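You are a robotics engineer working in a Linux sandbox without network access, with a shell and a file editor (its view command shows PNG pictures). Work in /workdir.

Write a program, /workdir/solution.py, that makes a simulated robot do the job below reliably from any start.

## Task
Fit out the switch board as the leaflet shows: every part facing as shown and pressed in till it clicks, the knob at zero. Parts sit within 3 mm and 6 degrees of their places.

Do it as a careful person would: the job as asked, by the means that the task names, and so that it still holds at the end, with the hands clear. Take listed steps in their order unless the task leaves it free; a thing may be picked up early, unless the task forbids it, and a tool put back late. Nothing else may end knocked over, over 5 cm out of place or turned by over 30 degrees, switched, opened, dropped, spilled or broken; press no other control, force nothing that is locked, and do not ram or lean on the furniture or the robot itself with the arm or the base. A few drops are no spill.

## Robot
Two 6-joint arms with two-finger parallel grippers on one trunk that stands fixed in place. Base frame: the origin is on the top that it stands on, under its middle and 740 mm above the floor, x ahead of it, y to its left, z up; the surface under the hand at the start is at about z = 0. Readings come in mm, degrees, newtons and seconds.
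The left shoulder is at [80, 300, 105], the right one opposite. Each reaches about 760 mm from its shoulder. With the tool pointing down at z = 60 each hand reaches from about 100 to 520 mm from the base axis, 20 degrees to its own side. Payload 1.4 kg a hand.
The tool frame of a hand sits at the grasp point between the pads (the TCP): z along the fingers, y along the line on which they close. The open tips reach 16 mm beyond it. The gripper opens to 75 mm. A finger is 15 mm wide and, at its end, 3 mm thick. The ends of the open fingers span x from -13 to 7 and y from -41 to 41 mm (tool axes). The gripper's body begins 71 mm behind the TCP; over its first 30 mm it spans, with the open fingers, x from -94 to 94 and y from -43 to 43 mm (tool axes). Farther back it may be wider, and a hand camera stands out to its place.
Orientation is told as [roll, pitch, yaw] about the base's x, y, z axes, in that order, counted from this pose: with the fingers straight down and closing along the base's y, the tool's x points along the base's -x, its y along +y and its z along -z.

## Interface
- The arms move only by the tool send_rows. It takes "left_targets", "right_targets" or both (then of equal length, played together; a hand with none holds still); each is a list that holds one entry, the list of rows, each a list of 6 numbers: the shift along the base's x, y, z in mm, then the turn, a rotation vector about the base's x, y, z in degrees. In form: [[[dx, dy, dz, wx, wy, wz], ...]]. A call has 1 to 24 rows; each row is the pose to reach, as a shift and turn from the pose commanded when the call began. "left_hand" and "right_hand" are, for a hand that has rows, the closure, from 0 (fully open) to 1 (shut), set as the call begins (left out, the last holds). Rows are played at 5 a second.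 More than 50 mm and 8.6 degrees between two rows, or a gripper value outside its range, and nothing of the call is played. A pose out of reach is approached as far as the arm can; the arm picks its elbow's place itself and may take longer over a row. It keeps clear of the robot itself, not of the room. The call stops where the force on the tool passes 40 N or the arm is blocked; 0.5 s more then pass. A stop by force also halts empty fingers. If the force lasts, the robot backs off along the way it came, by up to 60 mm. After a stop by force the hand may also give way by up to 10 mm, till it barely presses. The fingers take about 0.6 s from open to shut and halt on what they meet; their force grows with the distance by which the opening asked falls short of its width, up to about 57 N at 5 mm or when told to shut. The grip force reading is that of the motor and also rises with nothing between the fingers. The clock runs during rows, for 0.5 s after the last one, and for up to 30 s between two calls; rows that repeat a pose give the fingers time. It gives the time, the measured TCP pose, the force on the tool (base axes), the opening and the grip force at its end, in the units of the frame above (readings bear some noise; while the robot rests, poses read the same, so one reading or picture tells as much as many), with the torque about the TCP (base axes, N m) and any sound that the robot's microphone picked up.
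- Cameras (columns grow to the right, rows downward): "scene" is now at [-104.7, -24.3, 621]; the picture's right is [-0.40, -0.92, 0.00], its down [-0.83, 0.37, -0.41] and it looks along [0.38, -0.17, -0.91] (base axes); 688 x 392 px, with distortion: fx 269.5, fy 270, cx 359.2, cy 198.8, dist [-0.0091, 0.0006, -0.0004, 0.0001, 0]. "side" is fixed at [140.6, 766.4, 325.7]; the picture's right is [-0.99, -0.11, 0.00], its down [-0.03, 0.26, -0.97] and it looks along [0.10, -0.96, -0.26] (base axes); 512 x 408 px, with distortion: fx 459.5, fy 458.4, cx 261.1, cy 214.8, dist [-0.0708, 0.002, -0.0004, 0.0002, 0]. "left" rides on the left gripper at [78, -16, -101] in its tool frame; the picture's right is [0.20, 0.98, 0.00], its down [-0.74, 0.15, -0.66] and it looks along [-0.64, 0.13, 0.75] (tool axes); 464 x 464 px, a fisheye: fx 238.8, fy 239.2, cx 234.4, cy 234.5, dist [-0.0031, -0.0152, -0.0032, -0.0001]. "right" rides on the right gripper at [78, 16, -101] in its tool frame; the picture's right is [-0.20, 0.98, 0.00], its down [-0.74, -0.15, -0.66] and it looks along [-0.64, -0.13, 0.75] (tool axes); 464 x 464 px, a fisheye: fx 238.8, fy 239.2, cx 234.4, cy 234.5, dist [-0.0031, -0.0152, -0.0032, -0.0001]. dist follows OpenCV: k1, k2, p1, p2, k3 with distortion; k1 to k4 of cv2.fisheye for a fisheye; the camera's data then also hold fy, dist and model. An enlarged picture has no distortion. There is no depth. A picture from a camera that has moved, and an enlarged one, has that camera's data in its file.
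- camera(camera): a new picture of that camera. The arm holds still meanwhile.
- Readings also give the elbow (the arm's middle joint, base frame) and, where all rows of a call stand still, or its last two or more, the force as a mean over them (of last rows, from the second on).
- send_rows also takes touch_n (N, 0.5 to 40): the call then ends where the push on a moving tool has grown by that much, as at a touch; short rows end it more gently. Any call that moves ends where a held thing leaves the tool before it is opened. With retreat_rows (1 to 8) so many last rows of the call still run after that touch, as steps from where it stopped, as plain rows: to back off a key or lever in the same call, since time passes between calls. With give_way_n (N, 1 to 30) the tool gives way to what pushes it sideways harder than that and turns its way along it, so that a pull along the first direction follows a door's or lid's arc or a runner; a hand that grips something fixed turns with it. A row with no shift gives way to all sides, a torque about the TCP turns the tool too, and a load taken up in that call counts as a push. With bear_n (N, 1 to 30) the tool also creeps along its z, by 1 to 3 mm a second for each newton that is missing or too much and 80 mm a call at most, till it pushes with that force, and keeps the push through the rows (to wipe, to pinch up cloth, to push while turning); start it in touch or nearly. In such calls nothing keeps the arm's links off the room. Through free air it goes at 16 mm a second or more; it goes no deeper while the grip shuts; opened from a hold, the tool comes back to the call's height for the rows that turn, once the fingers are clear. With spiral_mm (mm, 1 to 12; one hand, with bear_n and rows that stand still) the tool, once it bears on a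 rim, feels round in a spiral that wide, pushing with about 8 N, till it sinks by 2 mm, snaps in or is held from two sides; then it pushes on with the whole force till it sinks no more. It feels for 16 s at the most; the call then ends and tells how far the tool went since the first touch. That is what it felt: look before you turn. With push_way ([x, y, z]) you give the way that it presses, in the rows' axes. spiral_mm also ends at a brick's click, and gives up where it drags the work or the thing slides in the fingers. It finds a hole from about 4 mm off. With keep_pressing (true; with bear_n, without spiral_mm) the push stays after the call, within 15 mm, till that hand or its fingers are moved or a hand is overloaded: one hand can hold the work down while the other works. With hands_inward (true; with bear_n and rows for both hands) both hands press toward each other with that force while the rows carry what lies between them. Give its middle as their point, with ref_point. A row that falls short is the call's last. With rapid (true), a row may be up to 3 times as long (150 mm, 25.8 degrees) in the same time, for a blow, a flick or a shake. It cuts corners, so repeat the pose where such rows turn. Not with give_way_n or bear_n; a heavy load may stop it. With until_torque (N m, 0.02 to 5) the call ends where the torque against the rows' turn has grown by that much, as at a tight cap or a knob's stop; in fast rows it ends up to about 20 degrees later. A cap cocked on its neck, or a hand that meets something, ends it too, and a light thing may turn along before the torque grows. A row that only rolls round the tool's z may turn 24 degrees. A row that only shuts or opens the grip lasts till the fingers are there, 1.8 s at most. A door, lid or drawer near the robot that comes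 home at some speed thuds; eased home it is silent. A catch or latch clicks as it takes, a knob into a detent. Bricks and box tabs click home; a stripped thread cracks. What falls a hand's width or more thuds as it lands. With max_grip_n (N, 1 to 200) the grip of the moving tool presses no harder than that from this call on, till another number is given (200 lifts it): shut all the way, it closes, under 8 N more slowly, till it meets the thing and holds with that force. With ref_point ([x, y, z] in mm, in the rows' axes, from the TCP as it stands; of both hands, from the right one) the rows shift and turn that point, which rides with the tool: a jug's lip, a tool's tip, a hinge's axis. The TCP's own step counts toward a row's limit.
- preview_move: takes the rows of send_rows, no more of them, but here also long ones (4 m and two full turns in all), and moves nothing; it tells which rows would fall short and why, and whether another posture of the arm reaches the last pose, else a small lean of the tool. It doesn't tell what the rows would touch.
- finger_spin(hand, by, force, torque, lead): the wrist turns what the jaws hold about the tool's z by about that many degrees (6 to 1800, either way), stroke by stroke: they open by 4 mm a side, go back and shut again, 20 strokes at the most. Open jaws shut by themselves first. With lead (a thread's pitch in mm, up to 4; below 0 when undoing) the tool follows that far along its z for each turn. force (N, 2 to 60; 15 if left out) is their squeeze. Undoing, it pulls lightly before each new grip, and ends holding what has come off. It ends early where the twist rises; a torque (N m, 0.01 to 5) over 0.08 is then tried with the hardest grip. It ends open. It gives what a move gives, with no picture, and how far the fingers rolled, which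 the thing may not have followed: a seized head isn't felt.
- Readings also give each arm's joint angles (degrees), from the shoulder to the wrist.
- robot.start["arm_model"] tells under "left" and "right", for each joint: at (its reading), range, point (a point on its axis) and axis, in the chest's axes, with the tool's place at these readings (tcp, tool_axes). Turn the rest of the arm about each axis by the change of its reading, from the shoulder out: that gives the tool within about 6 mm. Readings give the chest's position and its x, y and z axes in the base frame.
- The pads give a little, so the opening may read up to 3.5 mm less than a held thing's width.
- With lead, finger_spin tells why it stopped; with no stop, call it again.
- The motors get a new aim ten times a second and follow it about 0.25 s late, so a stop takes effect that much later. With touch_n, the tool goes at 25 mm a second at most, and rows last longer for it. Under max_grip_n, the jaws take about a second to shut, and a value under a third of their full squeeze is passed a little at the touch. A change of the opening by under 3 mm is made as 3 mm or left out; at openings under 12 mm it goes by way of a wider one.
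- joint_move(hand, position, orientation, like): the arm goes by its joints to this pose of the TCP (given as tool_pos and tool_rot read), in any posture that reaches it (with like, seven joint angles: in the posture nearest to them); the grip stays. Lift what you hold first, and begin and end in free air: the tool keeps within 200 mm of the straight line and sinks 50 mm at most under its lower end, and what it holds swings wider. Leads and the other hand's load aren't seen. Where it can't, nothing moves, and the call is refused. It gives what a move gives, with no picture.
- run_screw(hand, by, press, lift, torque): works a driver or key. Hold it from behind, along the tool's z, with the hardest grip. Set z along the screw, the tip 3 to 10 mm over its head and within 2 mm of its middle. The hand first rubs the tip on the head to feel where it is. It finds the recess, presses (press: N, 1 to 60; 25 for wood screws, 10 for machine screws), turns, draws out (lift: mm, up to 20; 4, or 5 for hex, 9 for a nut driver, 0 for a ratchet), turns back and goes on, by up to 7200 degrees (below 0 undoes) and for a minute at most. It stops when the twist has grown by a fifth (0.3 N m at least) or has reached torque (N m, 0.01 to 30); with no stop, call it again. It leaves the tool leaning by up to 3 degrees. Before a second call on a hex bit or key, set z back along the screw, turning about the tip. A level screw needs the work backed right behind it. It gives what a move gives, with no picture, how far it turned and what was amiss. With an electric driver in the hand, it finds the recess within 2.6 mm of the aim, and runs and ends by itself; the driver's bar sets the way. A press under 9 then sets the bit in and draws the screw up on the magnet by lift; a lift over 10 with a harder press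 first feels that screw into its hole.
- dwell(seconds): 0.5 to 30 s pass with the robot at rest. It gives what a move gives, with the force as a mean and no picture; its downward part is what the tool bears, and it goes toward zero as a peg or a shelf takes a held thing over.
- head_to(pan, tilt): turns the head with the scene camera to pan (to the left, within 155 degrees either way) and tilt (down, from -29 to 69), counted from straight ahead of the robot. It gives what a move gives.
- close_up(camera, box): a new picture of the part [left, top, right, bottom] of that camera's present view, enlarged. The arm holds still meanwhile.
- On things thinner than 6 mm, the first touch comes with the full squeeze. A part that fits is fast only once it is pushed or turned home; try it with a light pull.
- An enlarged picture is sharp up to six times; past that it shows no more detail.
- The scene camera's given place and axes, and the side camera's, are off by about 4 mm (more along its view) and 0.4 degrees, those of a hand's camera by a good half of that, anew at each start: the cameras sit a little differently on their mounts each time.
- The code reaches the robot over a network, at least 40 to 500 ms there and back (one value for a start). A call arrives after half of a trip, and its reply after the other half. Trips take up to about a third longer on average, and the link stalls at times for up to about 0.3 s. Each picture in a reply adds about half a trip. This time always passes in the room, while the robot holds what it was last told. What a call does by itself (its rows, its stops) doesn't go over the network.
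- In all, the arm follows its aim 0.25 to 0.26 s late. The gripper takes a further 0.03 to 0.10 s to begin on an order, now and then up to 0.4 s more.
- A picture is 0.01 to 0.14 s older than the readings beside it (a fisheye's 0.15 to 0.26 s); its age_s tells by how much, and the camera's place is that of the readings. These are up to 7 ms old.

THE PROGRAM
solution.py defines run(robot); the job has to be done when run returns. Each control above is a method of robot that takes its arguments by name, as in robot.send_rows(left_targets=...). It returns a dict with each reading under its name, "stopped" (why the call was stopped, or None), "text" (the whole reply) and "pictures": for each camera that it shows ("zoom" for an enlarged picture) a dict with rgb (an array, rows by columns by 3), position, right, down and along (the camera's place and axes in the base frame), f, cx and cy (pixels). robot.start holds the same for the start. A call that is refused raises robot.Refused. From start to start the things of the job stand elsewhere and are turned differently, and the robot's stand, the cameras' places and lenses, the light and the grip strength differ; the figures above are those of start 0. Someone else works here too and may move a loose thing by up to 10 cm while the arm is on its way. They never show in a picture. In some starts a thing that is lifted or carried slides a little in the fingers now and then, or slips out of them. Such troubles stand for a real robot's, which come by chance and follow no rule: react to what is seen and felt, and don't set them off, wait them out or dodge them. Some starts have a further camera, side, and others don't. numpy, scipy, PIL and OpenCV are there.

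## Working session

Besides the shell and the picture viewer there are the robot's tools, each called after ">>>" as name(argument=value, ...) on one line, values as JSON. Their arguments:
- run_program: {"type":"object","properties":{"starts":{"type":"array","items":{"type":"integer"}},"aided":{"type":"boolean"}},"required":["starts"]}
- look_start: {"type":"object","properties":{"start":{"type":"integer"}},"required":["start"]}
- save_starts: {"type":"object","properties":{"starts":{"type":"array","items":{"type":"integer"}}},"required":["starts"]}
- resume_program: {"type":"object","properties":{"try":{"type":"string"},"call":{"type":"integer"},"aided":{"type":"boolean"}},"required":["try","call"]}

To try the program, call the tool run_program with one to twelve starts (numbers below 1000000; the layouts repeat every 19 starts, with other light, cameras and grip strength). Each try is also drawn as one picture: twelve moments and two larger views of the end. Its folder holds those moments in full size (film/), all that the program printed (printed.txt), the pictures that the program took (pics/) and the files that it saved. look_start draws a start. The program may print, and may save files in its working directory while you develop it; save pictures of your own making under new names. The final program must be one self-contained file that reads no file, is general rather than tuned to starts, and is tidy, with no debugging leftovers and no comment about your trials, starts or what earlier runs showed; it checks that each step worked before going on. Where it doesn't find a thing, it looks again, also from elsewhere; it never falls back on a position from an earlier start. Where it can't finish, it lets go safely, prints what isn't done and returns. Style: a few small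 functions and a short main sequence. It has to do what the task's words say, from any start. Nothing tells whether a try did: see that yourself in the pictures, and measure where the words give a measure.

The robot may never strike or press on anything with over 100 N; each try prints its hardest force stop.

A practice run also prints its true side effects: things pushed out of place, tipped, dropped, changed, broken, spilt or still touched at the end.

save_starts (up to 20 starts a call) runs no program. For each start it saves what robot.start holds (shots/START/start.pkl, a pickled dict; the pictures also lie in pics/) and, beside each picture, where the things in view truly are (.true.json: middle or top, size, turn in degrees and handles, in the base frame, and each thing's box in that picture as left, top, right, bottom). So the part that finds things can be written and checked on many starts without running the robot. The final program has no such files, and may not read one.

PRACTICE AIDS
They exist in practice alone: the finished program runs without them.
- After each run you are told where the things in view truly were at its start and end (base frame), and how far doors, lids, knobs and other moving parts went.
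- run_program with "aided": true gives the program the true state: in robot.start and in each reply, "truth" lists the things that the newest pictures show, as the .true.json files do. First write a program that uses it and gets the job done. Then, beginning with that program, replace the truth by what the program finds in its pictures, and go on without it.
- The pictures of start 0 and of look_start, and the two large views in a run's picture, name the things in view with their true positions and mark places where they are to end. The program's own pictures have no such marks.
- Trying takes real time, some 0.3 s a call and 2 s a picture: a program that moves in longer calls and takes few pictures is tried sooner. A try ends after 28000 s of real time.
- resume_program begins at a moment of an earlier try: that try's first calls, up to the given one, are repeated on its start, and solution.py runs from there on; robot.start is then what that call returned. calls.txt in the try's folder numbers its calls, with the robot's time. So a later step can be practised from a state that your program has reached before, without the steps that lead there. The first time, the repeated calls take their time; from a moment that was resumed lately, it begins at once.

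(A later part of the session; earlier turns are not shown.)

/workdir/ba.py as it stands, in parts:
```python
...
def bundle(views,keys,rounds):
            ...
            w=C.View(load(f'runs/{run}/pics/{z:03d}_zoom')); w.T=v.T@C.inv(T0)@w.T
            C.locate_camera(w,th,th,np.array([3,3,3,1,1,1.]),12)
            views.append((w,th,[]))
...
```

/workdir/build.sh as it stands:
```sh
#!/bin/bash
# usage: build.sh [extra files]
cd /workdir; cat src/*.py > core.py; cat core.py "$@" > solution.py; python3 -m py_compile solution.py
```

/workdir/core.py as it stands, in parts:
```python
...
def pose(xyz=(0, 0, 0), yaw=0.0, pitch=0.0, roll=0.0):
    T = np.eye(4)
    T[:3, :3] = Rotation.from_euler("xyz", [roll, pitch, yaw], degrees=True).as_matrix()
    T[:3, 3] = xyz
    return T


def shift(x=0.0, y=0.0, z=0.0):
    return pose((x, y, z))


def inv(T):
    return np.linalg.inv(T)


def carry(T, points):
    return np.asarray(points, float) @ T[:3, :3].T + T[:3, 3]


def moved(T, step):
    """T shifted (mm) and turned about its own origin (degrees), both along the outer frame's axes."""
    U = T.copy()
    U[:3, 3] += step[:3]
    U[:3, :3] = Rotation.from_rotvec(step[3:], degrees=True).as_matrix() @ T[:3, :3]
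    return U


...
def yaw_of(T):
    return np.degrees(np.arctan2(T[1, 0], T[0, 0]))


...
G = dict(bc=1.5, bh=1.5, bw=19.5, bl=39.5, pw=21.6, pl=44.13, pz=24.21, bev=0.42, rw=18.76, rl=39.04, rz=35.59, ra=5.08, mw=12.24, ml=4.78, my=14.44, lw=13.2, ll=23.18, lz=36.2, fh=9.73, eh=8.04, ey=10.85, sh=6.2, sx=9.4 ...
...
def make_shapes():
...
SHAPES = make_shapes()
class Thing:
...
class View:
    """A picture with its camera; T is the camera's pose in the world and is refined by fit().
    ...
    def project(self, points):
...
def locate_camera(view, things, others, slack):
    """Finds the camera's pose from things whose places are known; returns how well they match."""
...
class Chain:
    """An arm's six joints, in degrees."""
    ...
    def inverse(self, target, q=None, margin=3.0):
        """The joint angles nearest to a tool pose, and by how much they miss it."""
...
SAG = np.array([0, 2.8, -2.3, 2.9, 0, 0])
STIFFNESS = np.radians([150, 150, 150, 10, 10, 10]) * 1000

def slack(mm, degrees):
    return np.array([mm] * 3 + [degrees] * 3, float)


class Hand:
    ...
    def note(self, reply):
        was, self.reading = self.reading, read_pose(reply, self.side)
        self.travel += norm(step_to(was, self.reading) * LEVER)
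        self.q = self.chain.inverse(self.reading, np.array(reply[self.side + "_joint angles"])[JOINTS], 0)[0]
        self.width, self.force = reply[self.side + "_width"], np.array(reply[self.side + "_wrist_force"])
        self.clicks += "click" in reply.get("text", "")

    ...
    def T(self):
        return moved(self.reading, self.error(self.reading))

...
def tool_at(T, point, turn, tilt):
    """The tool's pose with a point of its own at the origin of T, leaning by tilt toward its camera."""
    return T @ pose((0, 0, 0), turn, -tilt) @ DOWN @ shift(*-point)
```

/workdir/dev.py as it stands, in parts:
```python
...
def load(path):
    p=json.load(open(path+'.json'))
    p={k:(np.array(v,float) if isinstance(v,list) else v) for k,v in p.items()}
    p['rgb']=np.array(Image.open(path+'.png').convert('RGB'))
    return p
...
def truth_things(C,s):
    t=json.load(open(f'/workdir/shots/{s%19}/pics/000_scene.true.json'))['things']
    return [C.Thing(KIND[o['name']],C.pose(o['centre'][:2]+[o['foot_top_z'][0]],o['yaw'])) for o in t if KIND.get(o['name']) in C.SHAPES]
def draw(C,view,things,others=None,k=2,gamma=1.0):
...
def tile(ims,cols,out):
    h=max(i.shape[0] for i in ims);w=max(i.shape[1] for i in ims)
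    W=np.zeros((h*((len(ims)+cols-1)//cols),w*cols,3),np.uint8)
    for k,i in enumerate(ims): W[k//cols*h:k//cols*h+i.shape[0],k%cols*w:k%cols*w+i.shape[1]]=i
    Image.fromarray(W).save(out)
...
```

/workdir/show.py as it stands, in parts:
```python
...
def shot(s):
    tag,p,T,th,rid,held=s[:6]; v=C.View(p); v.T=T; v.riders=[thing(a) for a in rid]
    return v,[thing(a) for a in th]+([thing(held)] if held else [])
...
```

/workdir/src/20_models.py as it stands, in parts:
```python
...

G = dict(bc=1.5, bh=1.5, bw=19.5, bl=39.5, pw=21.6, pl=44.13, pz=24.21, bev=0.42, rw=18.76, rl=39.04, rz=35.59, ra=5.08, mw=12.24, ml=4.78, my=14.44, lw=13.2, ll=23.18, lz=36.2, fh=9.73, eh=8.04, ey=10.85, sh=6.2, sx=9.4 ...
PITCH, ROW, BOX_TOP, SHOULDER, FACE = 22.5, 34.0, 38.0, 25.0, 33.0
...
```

View /workdir/pics/m1.png

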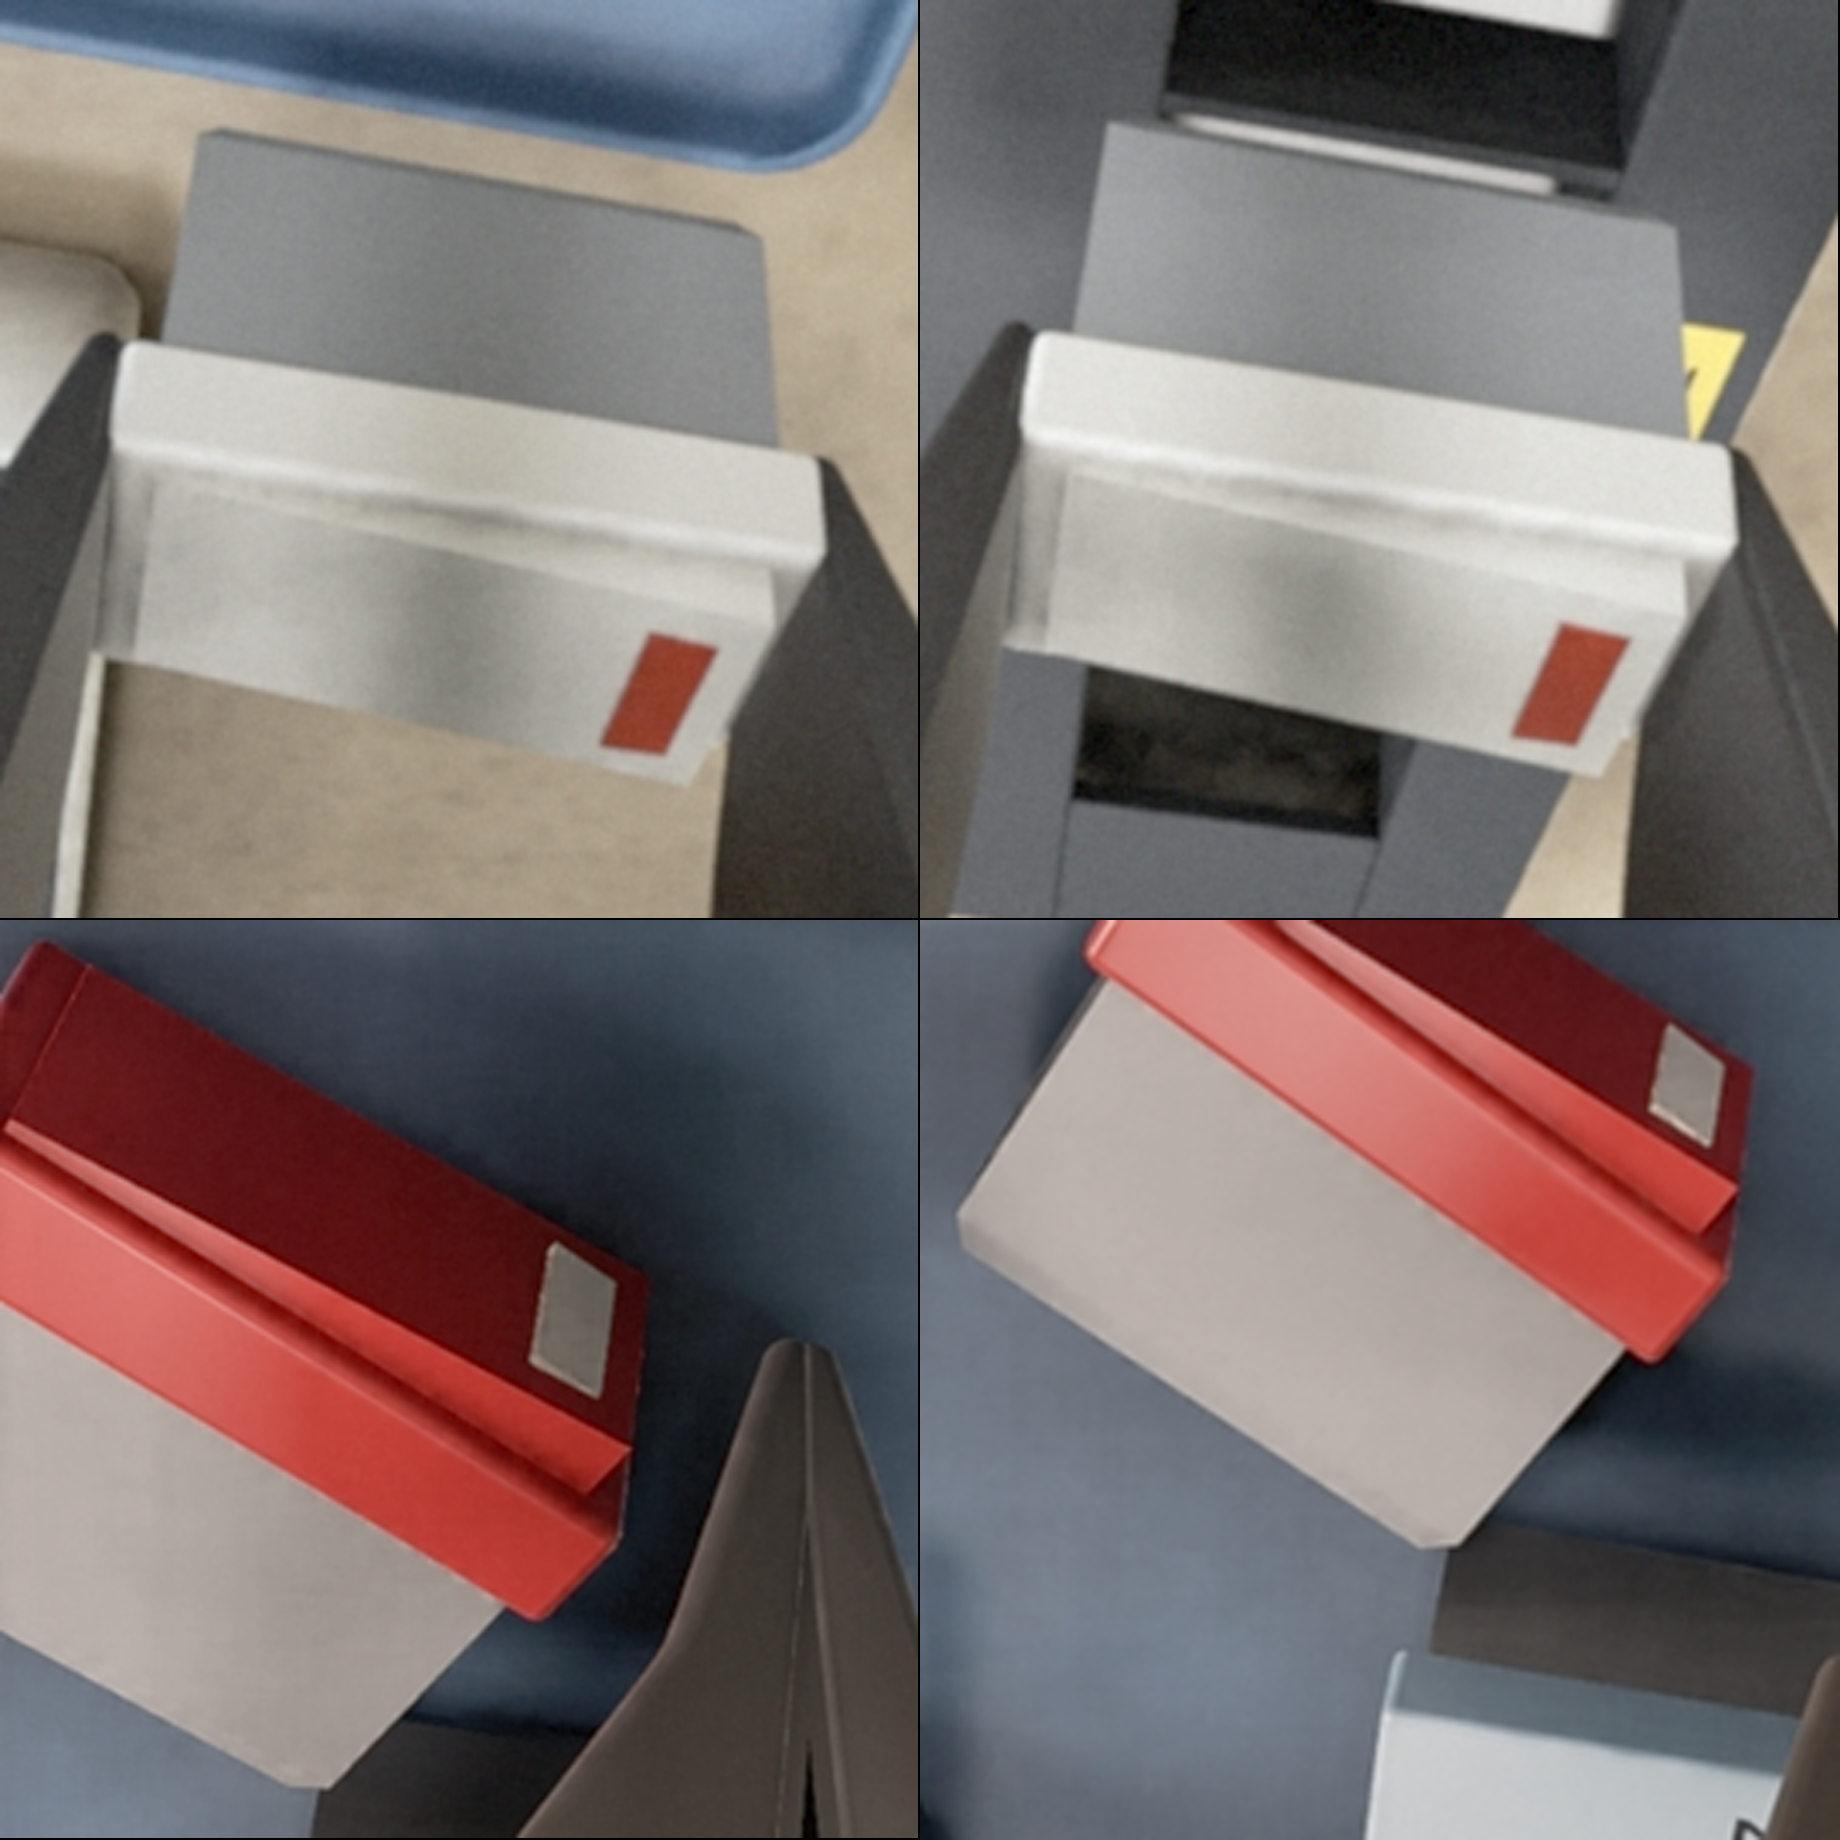

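```bash
cd /workdir && sed -i 's/,30 if .left. in par else 6)/)/; s/np.array(\[3,3,3,1,1,1.\]),12)/np.array([3,3,3,1,1,1.]))/' ba.py && cat > /tmp/b2.py <<'EOF'
import sys; sys.path.insert(0,'/workdir')
from dev import *
import core as C, pickle, show
from ba import bundle
C.G.update(bh=2.5,bc=1.3,bl=39.2)
C.SHAPES.update(C.make_shapes())
views=[]
for run,par,zs in [('005_start7','006_left',[7,8]),('005_start7','012_left',[13]),('005_start7','019_left',[20,21,23]),('005_start7','029_left',[30,31,32,33]),('004_start7','105_left',[106]),('004_start7','111_left',[112]),('005_start7','055_side',[56,57])]:
    v=C.View(load(f'runs/{run}/pics/{par}')); T0=v.T.copy(); th=[t for t in truth_things(C,7) if t.kind not in('knob','lamp')]
    C.locate_camera(v,th,th,C.slack(8,4) if 'left' in par else C.slack(4,.5))
    for z in zs:
        w=C.View(load(f'runs/{run}/pics/{z:03d}_zoom')); w.T=v.T@C.inv(T0)@w.T
        C.locate_camera(w,th,th,C.slack(2,.5)); views.append((w,th,[]))
n=len(views)
for run in ('013_start26',):
    S=pickle.load(open(f'runs/{run}/shots.pkl','rb')); ex=[s for s in S if s[0]=='exam']
    for s in [ex[i] for i in (0,1,3,9,10,11)]:
        v,th=show.shot(s); views.append((v,th[-1:],[]))
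# geyser on its side
from scipy.optimize import least_squares
for name,uv in (('055_zoom',[(1735,1187),(1752,1068),(1655,1362),(1088,955),(960,1213),(1460,1540)]),):
    v=C.View(load('runs/008_start7/pics/'+name)); uv=(np.array(uv)-[920,920])/4
    P=np.array([(-9.4,19.5,37.3),(9.4,19.5,37.3),(-10.8,22,24),(-10.8,-22,24),(-9.7,-19.6,2.5),(-9.7,19.6,2.5)]); best=None
    for sg in (1,-1):
      for k in range(20):
        f=lambda x:C.moved(C.shift(),x); v.T=np.eye(4)
        r=least_squares(lambda x:(v.project(C.carry(f(x),P*[sg,1,1]))-uv).ravel(),np.r_[0,0,180,np.random.uniform(-150,150,3)])
        if r.x[2]>0 and (best is None or r.cost<best.cost): best=r
    print(best.cost); views+= [(v,[C.Thing('geyser',f(best.x))],[])]*2
keys=[k for k in C.G if k[0] not in 'kn' and k not in('xw','xl','pitch','row')]
bundle(views,keys,(8,6,6,4,4,4,3,3,3,2,2,2))
json.dump(C.G,open('/tmp/G.json','w'))
tile([draw(C,v,th,k=1,gamma=.7) for v,th,_ in views[n:n+7]+views[:5]],4,'pics/m1.png')
EOF
python3 /tmp/b2.py
```

```text
6.456998929794966
8 0.686 0.78
6 0.752 0.12
6 0.757 0.05
4 0.76 0.04
4 0.76 0.01
4 0.76 0.01
3 0.76 0.02
3 0.76 0.02
3 0.76 0.01
2 0.759 0.06
2 0.756 0.04
2 0.755 0.03
[0.79 0.77 0.58 0.78 0.75 0.75 0.77 0.79 0.46 0.5  0.7  0.8  0.79 0.81 0.76 0.84 0.83 0.75 0.8  0.87 0.85 0.85]
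bc=1.58(0.04) bh=3.3(0.08) bw=19.35(0.04) bl=40.14(0.03) pw=21.68(0.03) pl=44.25(0.03) pz=24.63(0.03) bev=0.05(0.04) rw=18.5(0.10) rl=38.57(0.05) rz=36.04(0.05) ra=5.57(0.10) mw=12.46(0.09) ml=4.52(0.04) my=14.29(0.03) lw=13.43(0.21) ll=23.37(0.20) lz=36.32(0.12) fh=9.64(0.06) eh=8.04(0.08) ey=10.98(0.06) sh=6.24(0.06) sx=9.49(0.05) sy=-11.01(0.05) gx=-13.75(0.13) gy=19.36(0.11) gw=12.14(0.25) gl=4.06(0.19) sp=6.98(0.13) xz=35.09(0.71) sw=20.56(0.03) sl=40.9(0.05) ly=65.95(0.10) lbw=60.31(0.34) lbl=11.5(0.18) cw=136.5(0.71) cl=46.5(0.71) fd=16.98(0.05) fz=14.3(0.08) fb=0.67(0.09) bw2=41.81(0.07) pw2=44.27(0.06)
```

View /workdir/pics/m1.png

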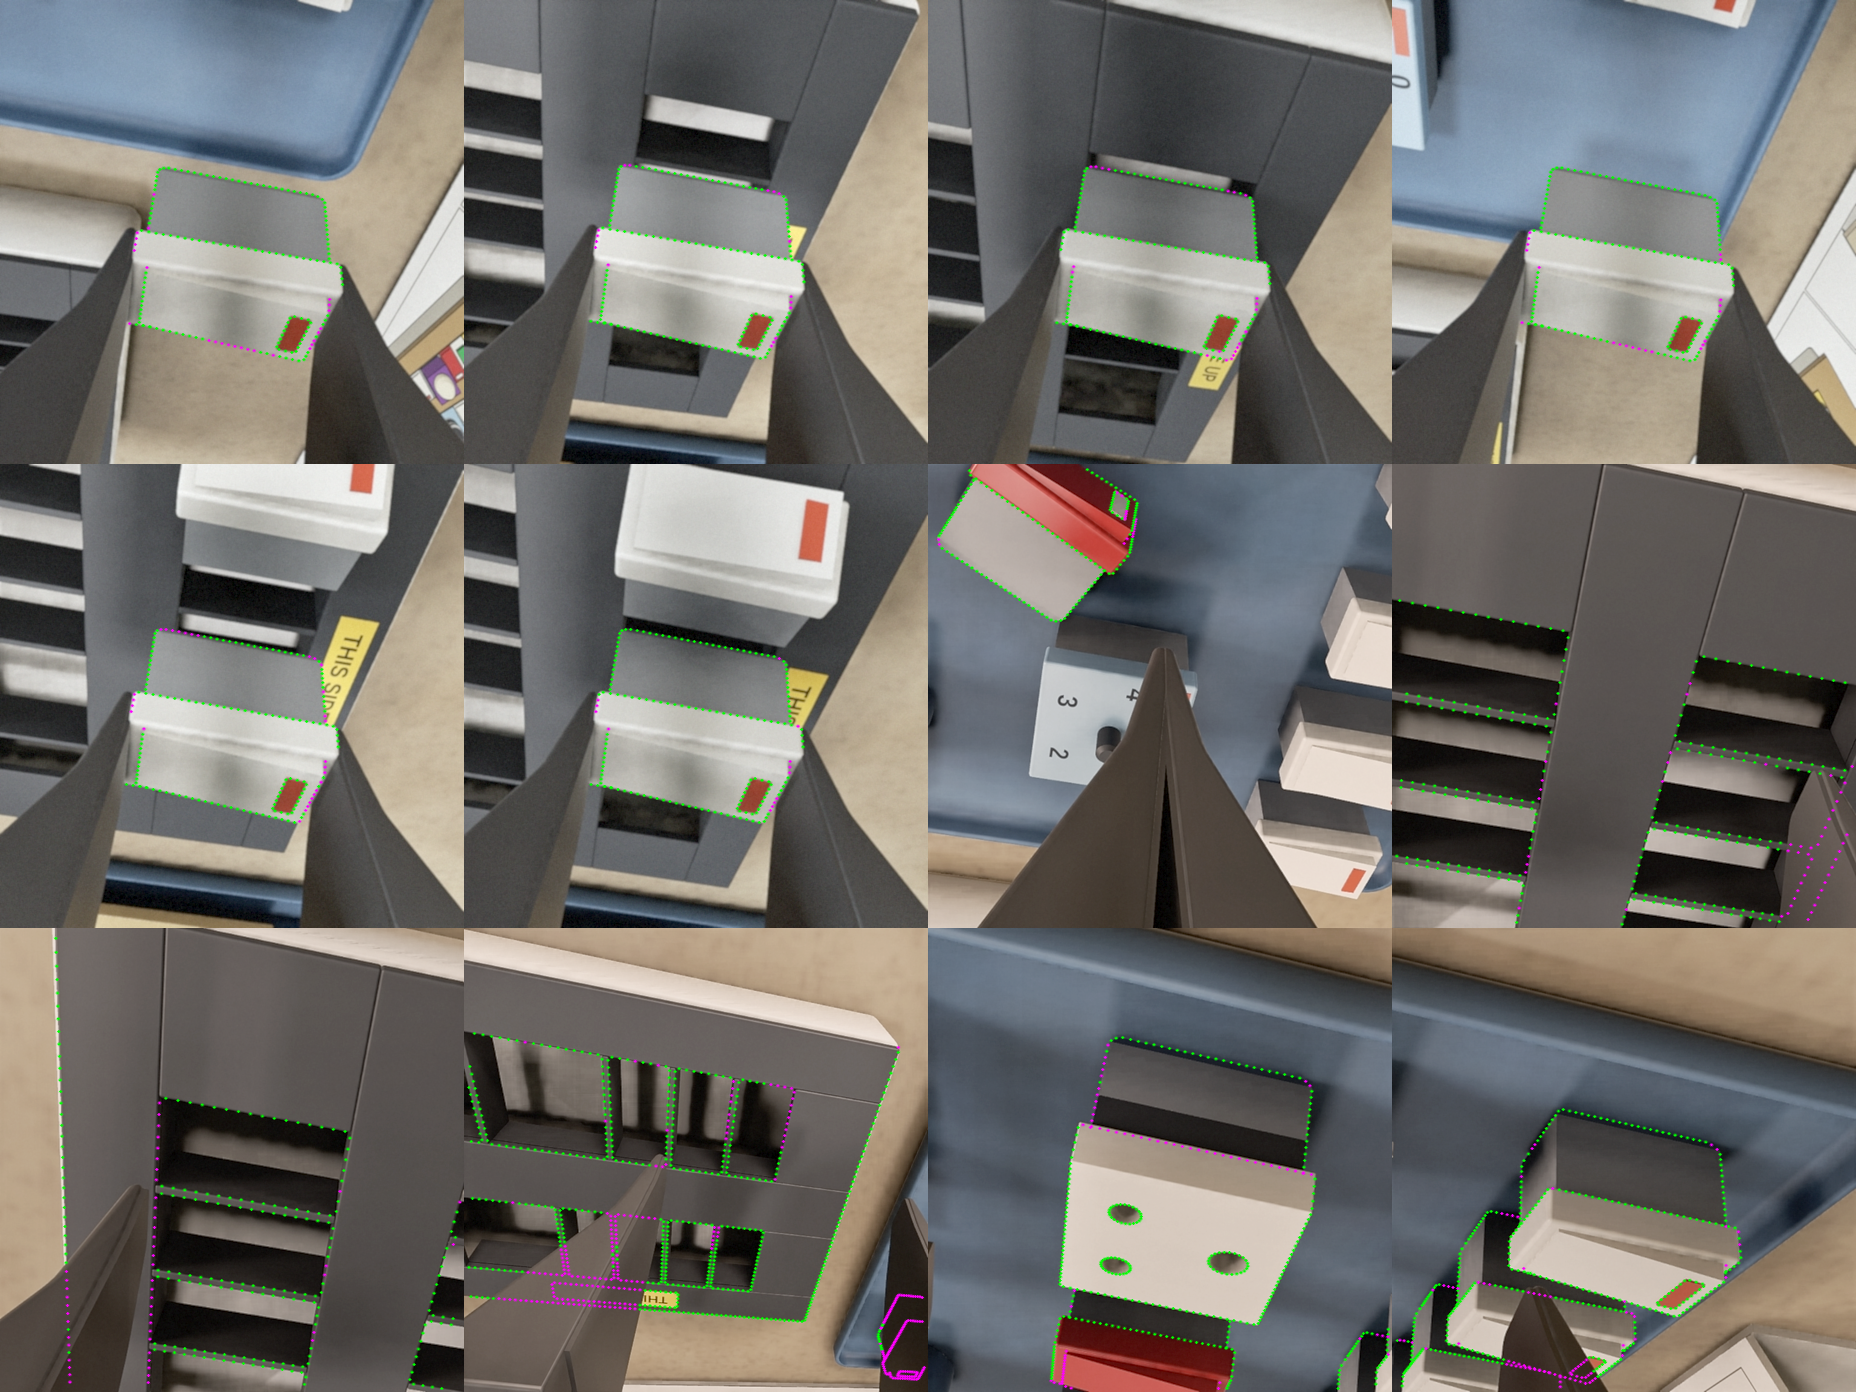

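```bash
cd /workdir && cat > setg.py <<'EOF'
import json,re
G=json.load(open('/tmp/G.json'))
s=open('/workdir/src/20_models.py').read()
s=re.sub(r"^G = dict\(.*\)$","G = dict("+", ".join(f"{k}={v}" for k,v in G.items())+")",s,flags=re.M)
open('/workdir/src/20_models.py','w').write(s)
EOF
python3 setg.py; sed -i 's/np.radians(\[150, 150, 150, 10, 10, 10\])/np.radians([85, 85, 85, 5.7, 5.7, 5.7])/; s/self.clicks += "click" in reply.get("text", "")/self.clicks += any(word in reply.get("text", "") for word in ("snap", "click"))/' src/50_hand.py; ./build.sh; cat > /tmp/k2.py <<'EOF'
import sys; sys.path.insert(0,'/workdir')
from dev import *
import core as C, pickle
np.set_printoptions(precision=0,suppress=True,linewidth=190)
st=pickle.load(open('shots/7/start.pkl','rb'))
ch={s:C.Chain(st['arm_model'][s],st['chest position']) for s in('left','right')}
print(ch['left'].range)
def ok(side,T,turn,tilt,hs):
    for z,m in hs:
        G=C.shift(z=z)@C.tool_at(T,C.PAD,turn,tilt); c=ch[side]
        q,miss=c.inverse(G,None,0); q=q-C.SAG
        if miss>1 or np.any(q<c.range[:,0]+m) or np.any(q>c.range[:,1]-m): return False
    return True
def tilts(side,T,turn,hs):
    t=[t for t in (-12,-6,0,6,12,18,24,30) if ok(side,T,turn,t,hs)]
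    return f'{t[0]:3d}' if t else '  -'
for s in range(19):
    th=truth_things(C,s); g={t.kind:t for t in th}; b=g['box'].T
    out=f'{s:2d} box {b[:2,3]} {C.yaw_of(b):4.0f} |'
    for side,turn in(('left',0),('right',180)):
        out+=' '.join(tilts(side,b@C.shift(x*22.5,y*34,44),turn,((0,8),(42,3))) for x,y in((-2.5,1),(.5,1),(2,1),(-2.5,-1),(1,-1),(2.5,-1)))+' |'
    out+=' tray L '+str(max(tilts('left',t.T@C.shift(z=28),0,((0,5),(40,3))) for t in th if t.kind not in('box','cover','knob')))
    out+=' lamp R'+tilts('right',g['lamp'].T@C.shift(z=28),180,((0,5),(40,3)))
    out+=' cover '+' '.join(tilts('right',g['cover'].T@C.shift(z=5),tn,((0,5),(40,3))) for tn in(180,))+' knob '+' '.join(tilts('right',g['knob'].T@C.shift(z=10),tn,((0,5),(40,3))) for tn in(180,90))
    print(out, g['socket'].T[:2,3], g['cover'].T[:2,3])
print('spot')
for x in range(400,100,-40):
    print(x,' '.join(tilts('left',C.pose((x,y,28),-90),0,((0,5),(40,3)))+'/'+tilts('right',C.pose((x,y,28),-90),180,((0,5),(40,3))) for y in range(160,-161,-40)))
EOF
python3 /tmp/k2.py
```

```text
[[-148.  173.]
 [ -88.  118.]
 [   2.  175.]
 [ -88.   88.]
 [   2.  178.]
 [-118.  118.]]
 0 box [ 304. -138.]  -93 | 12  24  30   6  18  24 |-12 -12 -12 -12 -12 -12 | tray L -12 lamp R  0 cover -12 knob -12 -12 [310. 225.] [ 290. -394.]
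 1 box [340. -20.]  -90 |  0   6  12  -6   0   6 | 12   0  -6   0 -12 -12 | tray L -12 lamp R 24 cover -12 knob -12   0 [360. 325.] [ 363. -264.]
 2 box [385. -76.]  -49 |  6  18  24   6  24  30 |-12 -12 -12 -12 -12 -12 | tray L -12 lamp R-12 cover   - knob   -   - [131. 166.] [ 568. -304.]
 3 box [356.   5.]  -90 | -6   6  12 -12   0   6 | 18   6   0   6  -6 -12 | tray L -12 lamp R 30 cover -12 knob -12  -6 [360. 375.] [ 342. -269.]
 4 box [290.  30.]  -90 |-12  -6   0 -12  -6  -6 | 12   0  -6   6  -6 -12 | tray L -12 lamp R 24 cover -12 knob -12 -12 [310. 375.] [ 302. -239.]
 5 box [ 311. -135.]  -91 | 12  24  30   6  18  24 |-12 -12 -12 -12 -12 -12 | tray L -12 lamp R  0 cover -12 knob -12 -12 [310. 225.] [ 278. -397.]
 6 box [ 374. -118.]  -89 | 18  30   -   6  24  30 |  0 -12 -12 -12 -12 -12 | tray L -12 lamp R  6 cover -12 knob -12  -6 [365. 227.] [ 325. -388.]
 7 box [340. -20.]  -90 |  0   6  12  -6   0   6 | 12   0  -6   0 -12 -12 | tray L -12 lamp R 24 cover -12 knob -12  -6 [360. 325.] [ 347. -334.]
 8 box [396.  26.]  -93 |  0  12  18 -12   0   6 | 30  18  12  18   6   0 | tray L -12 lamp R 30 cover -12 knob -12  -6 [360. 375.] [ 335. -249.]
 9 box [340.  30.]  -90 |-12   0   6 -12  -6   0 | 18   6   0  12   0  -6 | tray L -12 lamp R 30 cover -12 knob -12  -6 [360. 375.] [ 337. -252.]
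10 box [ 319. -191.]  -92 | 24   -   -  18  30   - |-12 -12 -12 -12 -12 -12 | tray L -12 lamp R -6 cover   - knob -12  -6 [310. 175.] [ 288. -486.]
11 box [333.  -3.]  -93 | -6   6  12 -12   0   6 | 12   0  -6   6  -6 -12 | tray L -12 lamp R 18 cover -12 knob -12 -12 [310. 325.] [ 302. -291.]
12 box [369. -48.] -103 | 12  24  30  -6   6  12 | 12   0  -6   6  -6 -12 | tray L -12 lamp R 24 cover -12 knob -12  -6 [369. 327.] [ 320. -321.]
13 box [ 340. -120.]  -90 | 12  24  30   6  18  24 | -6 -12 -12 -12 -12 -12 | tray L -12 lamp R  6 cover -12 knob -12  -6 [360. 225.] [ 347. -391.]
14 box [358. -37.]  -94 |  6  12  18  -6   6  12 | 12   0  -6   0 -12 -12 | tray L -12 lamp R 24 cover -12 knob -12  -6 [360. 325.] [ 323. -318.]
15 box [349.  24.]  -93 | -6   6   6 -12  -6   0 | 18   6   0  12   0  -6 | tray L -12 lamp R 30 cover -12 knob -12 -12 [360. 375.] [ 325. -275.]
16 box [342. -72.]  -91 |  6  18  24   0  12  18 |  0  -6 -12  -6 -12 -12 | tray L -12 lamp R 12 cover -12 knob -12   0 [360. 275.] [ 351. -340.]
17 box [ 360. -122.]  -90 | 18  30   -   6  24  30 | -6 -12 -12 -12 -12 -12 | tray L -12 lamp R  6 cover -12 knob -12   0 [360. 225.] [ 338. -424.]
18 box [381. -61.]  -84 | 12  24  30   0  12  18 | 12   0  -6   0 -12 -12 | tray L -12 lamp R 12 cover -12 knob -12  -6 [360. 275.] [ 325. -362.]
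spot
400 -12/  - -12/ 24  -6/ 18   0/ 12   6/  6  12/  0  18/ -6  24/-12   -/-12
360 -12/ 30 -12/ 18 -12/ 12  -6/  6   0/  0   6/ -6  12/-12  18/-12  30/-12
320 -12/ 24 -12/ 12 -12/  6 -12/  0  -6/ -6   0/-12   6/-12  12/-12  24/-12
280 -12/ 18 -12/ 12 -12/  6 -12/ -6 -12/-12  -6/-12   6/-12  12/-12  18/-12
240 -12/ 12 -12/  6 -12/  0 -12/ -6 -12/-12  -6/-12   0/-12   6/-12  12/-12
200 -12/ 12 -12/  6 -12/  0 -12/ -6 -12/-12  -6/-12   0/-12   6/-12  12/-12
160 -12/ 12 -12/  0 -12/ -6 -12/-12 -12/-12 -12/-12  -6/-12   0/-12  12/-12
120 -12/  6 -12/  0 -12/ -6 -12/-12 -12/-12 -12/-12  -6/-12   0/-12   6/-12
```

```bash
cd /workdir && cat > /tmp/k3.py <<'EOF'
exec(open('/tmp/k2.py').read().split("for s in range(19)")[0])
def show(side,T,turn,tilt):
    q,miss=ch[side].inverse(C.tool_at(T,C.PAD,turn,tilt),None,0); return f'{q-C.SAG} {miss:.0f}'
for s in (2,10,17,6):
    th=truth_things(C,s); g={t.kind:t for t in th}; b=g['box'].T; print(s,C.yaw_of(g['cover'].T),C.yaw_of(b))
    for turn in (0,180):
        for tilt in (-12,0,12,24): print('  ',turn,tilt,show('right',g['cover'].T@C.shift(z=28-24),turn,tilt),show('right',b@C.shift(z=50),turn,tilt))
th=truth_things(C,2); g={t.kind:t for t in th}; b=g['box'].T
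for turn in (0,30,60,90):
    for tilt in (18,24,30,36): print('  ',turn,tilt,show('right',g['knob'].T@C.shift(z=11),turn,tilt),show('right',g['knob'].T@C.shift(z=51),turn,tilt),show('right',b@C.shift(45,34,58),turn,tilt))
print([(t.kind,t.T[:2,3]) for t in th])
for s in range(19):
    g={t.kind:t for t in truth_things(C,s)}; print(s,show('right',g['cover'].T@C.shift(z=4),180,6),show('right',g['box'].T@C.shift(z=50),180,6))
EOF
python3 /tmp/k3.py
```

```text
[[-148.  173.]
 [ -88.  118.]
 [   2.  175.]
 [ -88.   88.]
 [   2.  178.]
 [-118.  118.]]
2 -39.0 -49.00000000000001
   0 -12 [-5. 63. 29. 76. 83. 33.] 79 [24. 31. 81. 68. 79. 72.] 0
   0 0 [-3. 62. 29. 77. 90. 36.] 51 [29. 27. 84. 66. 90. 78.] 0
   0 12 [-1. 59. 33. 75. 97. 38.] 0 [ 34.  25.  86.  64. 102.  83.] 0
   0 24 [  2.  42.  65.  51. 105.  38.] 0 [ 39.  25.  87.  64. 114.  88.] 0
   180 -12 [   6.   37.   76.   55.   98. -118.] 64 [ 46.  26.  88.  63. 102. -85.] 0
   180 0 [   3.   47.   55.   74.   90. -118.] 72 [ 41.  25.  87.  65.  90. -90.] 0
   180 12 [  -1.   72.    6.   85.   80. -118.] 93 [ 35.  26.  85.  67.  78. -96.] 0
   180 24 [  -4.   57.   39.   78.   70. -118.] 133 [  30.   28.   82.   72.   66. -102.] 0
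10 -84.0 -92.0
   0 -12 [-48.  21. 101.  64.  83.  35.] 0 [  7.  -3. 126.  53.  78.  99.] 0
   0 0 [-44.  12. 110.  54.  90.  40.] 0 [ 15.  -2. 121.  58.  90. 107.] 0
   0 12 [-40.   3. 120.  45.  98.  44.] 0 [ 22.   2. 116.  64. 101. 115.] 0
   0 24 [-34.  -4. 128.  36. 108.  47.] 0 [ 29.   8. 110.  71. 110. 118.] 18
   180 -12 [ -26.   -6.  133.   43.  100. -118.] 18 [ 35.  12. 108.  64.  99. -52.] 0
   180 0 [ -33.   -1.  125.   52.   90. -118.] 39 [ 30.   5. 113.  58.  90. -58.] 0
   180 12 [ -38.    7.  116.   63.   81. -118.] 61 [ 24.  -0. 118.  53.  79. -64.] 0
   180 24 [ -43.   15.  106.   74.   75. -118.] 84 [ 16.  -4. 123.  50.  67. -70.] 0
17 -97.0 -89.99999999999999
   0 -12 [-37.  16. 107.  59.  80.  60.] 0 [ 19.   8. 113.  52.  79. 109.] 0
   0 0 [-31.  11. 112.  54.  90.  66.] 0 [ 24.  11. 106.  59.  90. 114.] 0
   0 12 [-25.   6. 116.  50. 101.  72.] 0 [ 30.  16.  98.  68. 100. 118.] 9
   0 24 [-18.   4. 119.  48. 114.  78.] 0 [ 35.  23.  89.  78. 109. 118.] 34
   180 -12 [ -9.   6. 121.  49. 102. -92.] 0 [ 40.  28.  85.  71.  99. -49.] 0
   180 0 [-16.   6. 118.  53.  90. -99.] 0 [ 36.  20.  94.  62.  90. -54.] 0
   180 12 [ -23.    8.  114.   58.   78. -107.] 0 [ 31.  14. 101.  55.  80. -58.] 0
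   180 24 [ -30.   13.  109.   64.   68. -115.] 0 [ 26.   9. 109.  48.  68. -62.] 0
6 -85.0 -89.00000000000001
   0 -12 [-31.  13. 112.  59.  80.  53.] 0 [ 18.  12. 108.  53.  79. 108.] 0
   0 0 [-26.   6. 117.  53.  90.  59.] 0 [ 24.  15. 102.  60.  90. 113.] 0
   0 12 [-19.   1. 122.  49. 101.  65.] 0 [ 30.  19.  94.  69. 101. 118.] 4
   0 24 [-12.  -2. 126.  45. 113.  72.] 0 [ 34.  26.  85.  79. 110. 118.] 28
   180 -12 [ -2.  -1. 129.  48. 102. -98.] 0 [ 40.  31.  81.  72.  99. -51.] 0
   180 0 [ -10.   -1.  125.   52.   90. -105.] 0 [ 35.  23.  90.  64.  90. -56.] 0
   180 12 [ -18.    3.  120.   58.   79. -113.] 0 [ 31.  17.  97.  56.  80. -60.] 0
   180 24 [ -24.    9.  114.   66.   69. -118.] 13 [ 25.  12. 104.  49.  68. -64.] 0
   0 18 [ 10.  63.  32.  69. 103.  47.] 49 [ 10.  60.  29.  73. 103.  47.] 56 [ 31.  33.  71.  69. 108.  80.] 0
   0 24 [ 11.  61.  36.  63. 108.  47.] 31 [ 11.  59.  31.  70. 108.  47.] 45 [ 34.  33.  73.  68. 114.  82.] 0
   0 30 [ 12.  73.  12.  72. 113.  47.] 21 [ 12.  57.  35.  64. 113.  47.] 28 [ 36.  32.  74.  67. 120.  84.] 0
   0 36 [ 14.  68.  22.  63. 118.  47.] 0 [ 14.  72.   4.  76. 118.  47.] 14 [ 38.  33.  76.  67. 126.  87.] 0
   30 18 [ 9. 64. 29. 65. 95. 17.] 40 [ 9. 60. 29. 69. 95. 17.] 52 [ 31.  29.  79.  57. 104.  48.] 0
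   30 24 [10. 64. 29. 60. 97. 17.] 17 [10. 60. 29. 64. 97. 17.] 29 [ 33.  25.  85.  51. 109.  49.] 0
   30 30 [10. 59. 38. 50. 99. 17.] 0 [10. 68. 11. 68. 99. 17.] 3 [ 35.  22.  91.  45. 114.  50.] 0
   30 36 [ 11.  50.  58.  34. 101.  16.] 0 [ 11.  50.  49.  43. 101.  16.] 0 [ 37.  19.  97.  38. 119.  50.] 0
   60 18 [  8.  64.  29.  65.  86. -12.] 39 [  8.  60.  29.  69.  86. -12.] 51 [30. 26. 83. 50. 96. 18.] 0
   60 24 [  8.  64.  29.  60.  85. -12.] 16 [  8.  60.  29.  64.  85. -12.] 28 [31. 21. 92. 41. 98. 18.] 0
   60 30 [  7.  58.  40.  49.  83. -12.] 0 [  7.  66.  16.  65.  83. -12.] 1 [ 32.  16. 101.  32. 100.  18.] 0
   60 36 [  7.  49.  60.  32.  82. -12.] 0 [  7.  49.  51.  41.  82. -12.] 0 [ 33.  12. 108.  22. 102.  18.] 0
   90 18 [  7.  64.  29.  69.  78. -42.] 48 [  7.  60.  29.  72.  78. -42.] 58 [ 29.  26.  83.  50.  86. -12.] 0
   90 24 [  6.  64.  30.  65.  73. -42.] 30 [  6.  60.  29.  69.  73. -42.] 42 [ 28.  21.  93.  40.  85. -12.] 0
   90 30 [  5.  65.  28.  62.  69. -42.] 50 [  5.  60.  29.  65.  69. -42.] 24 [ 28.  16. 101.  30.  83. -12.] 0
   90 36 [  3.  61.  37.  53.  64. -41.] 0 [  3.  69.  10.  71.  64. -41.] 4 [ 27.  11. 110.  21.  82. -11.] 0
[('box', array([385., -76.])), ('switch', array([182., 228.])), ('switch', array([213., 197.])), ('switch', array([244., 166.])), ('switch', array([275., 135.])), ('switch', array([306., 104.])), ('regulator', array([218.,  78.])), ('socket', array([131., 166.])), ('fuse', array([98., 86.])), ('pilot', array([ 67., 117.])), ('geyser', array([175., 122.])), ('cover', array([ 568., -304.])), ('knob', array([ 643., -213.])), ('carrier', array([131.,  53.])), ('lamp', array([180.,   4.]))]
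0 [ -17.   -6.  129.   55.   84. -111.] 0 [ 37.   5. 112.  55.  85. -50.] 0
1 [ 11.   8. 115.  53.  84. -79.] 0 [ 47.  28.  81.  63.  86. -43.] 0
2 [   1.   56.   39.   85.   86. -118.] 77 [ 38.  25.  86.  66.  84. -93.] 0
3 [ 11.   3. 120.  52.  84. -78.] 0 [ 48.  36.  70.  67.  86. -42.] 0
4 [ 19.  -3. 127.  50.  85. -64.] 0 [ 57.  30.  78.  63.  87. -33.] 0
5 [-19.  -8. 131.  54.  84. -99.] 0 [ 37.   7. 111.  55.  85. -52.] 0
6 [ -14.    1.  123.   55.   84. -109.] 0 [ 33.  20.  94.  60.  85. -58.] 0
7 [ -2.   4. 119.  54.  84. -91.] 0 [ 47.  28.  81.  63.  86. -43.] 0
8 [ 15.   4. 120.  50.  85. -59.] 0 [ 46.  50.  45.  78.  86. -41.] 0
9 [ 14.   4. 120.  51.  84. -67.] 0 [ 52.  38.  66.  68.  86. -38.] 0
10 [ -36.    3.  120.   57.   86. -118.] 50 [ 27.   2. 116.  56.  85. -61.] 0
11 [  7.  -6. 129.  52.  84. -83.] 0 [ 49.  30.  78.  63.  86. -37.] 0
12 [  0.  -2. 125.  52.  84. -84.] 0 [ 41.  29.  80.  63.  86. -36.] 0
13 [ -14.    5.  118.   56.   84. -114.] 0 [ 36.  14. 102.  57.  85. -54.] 0
14 [   1.   -2.  126.   54.   84. -101.] 0 [ 44.  29.  81.  63.  86. -42.] 0
15 [  9.   1. 122.  49.  85. -49.] 0 [ 50.  38.  65.  68.  86. -37.] 0
16 [ -3.   4. 119.  54.  84. -98.] 0 [ 42.  20.  93.  59.  86. -47.] 0
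17 [ -20.    6.  116.   55.   84. -103.] 0 [ 34.  17.  98.  59.  85. -56.] 0
18 [  -9.   -1.  124.   55.   84. -112.] 0 [ 39.  29.  81.  64.  85. -56.] 0
```

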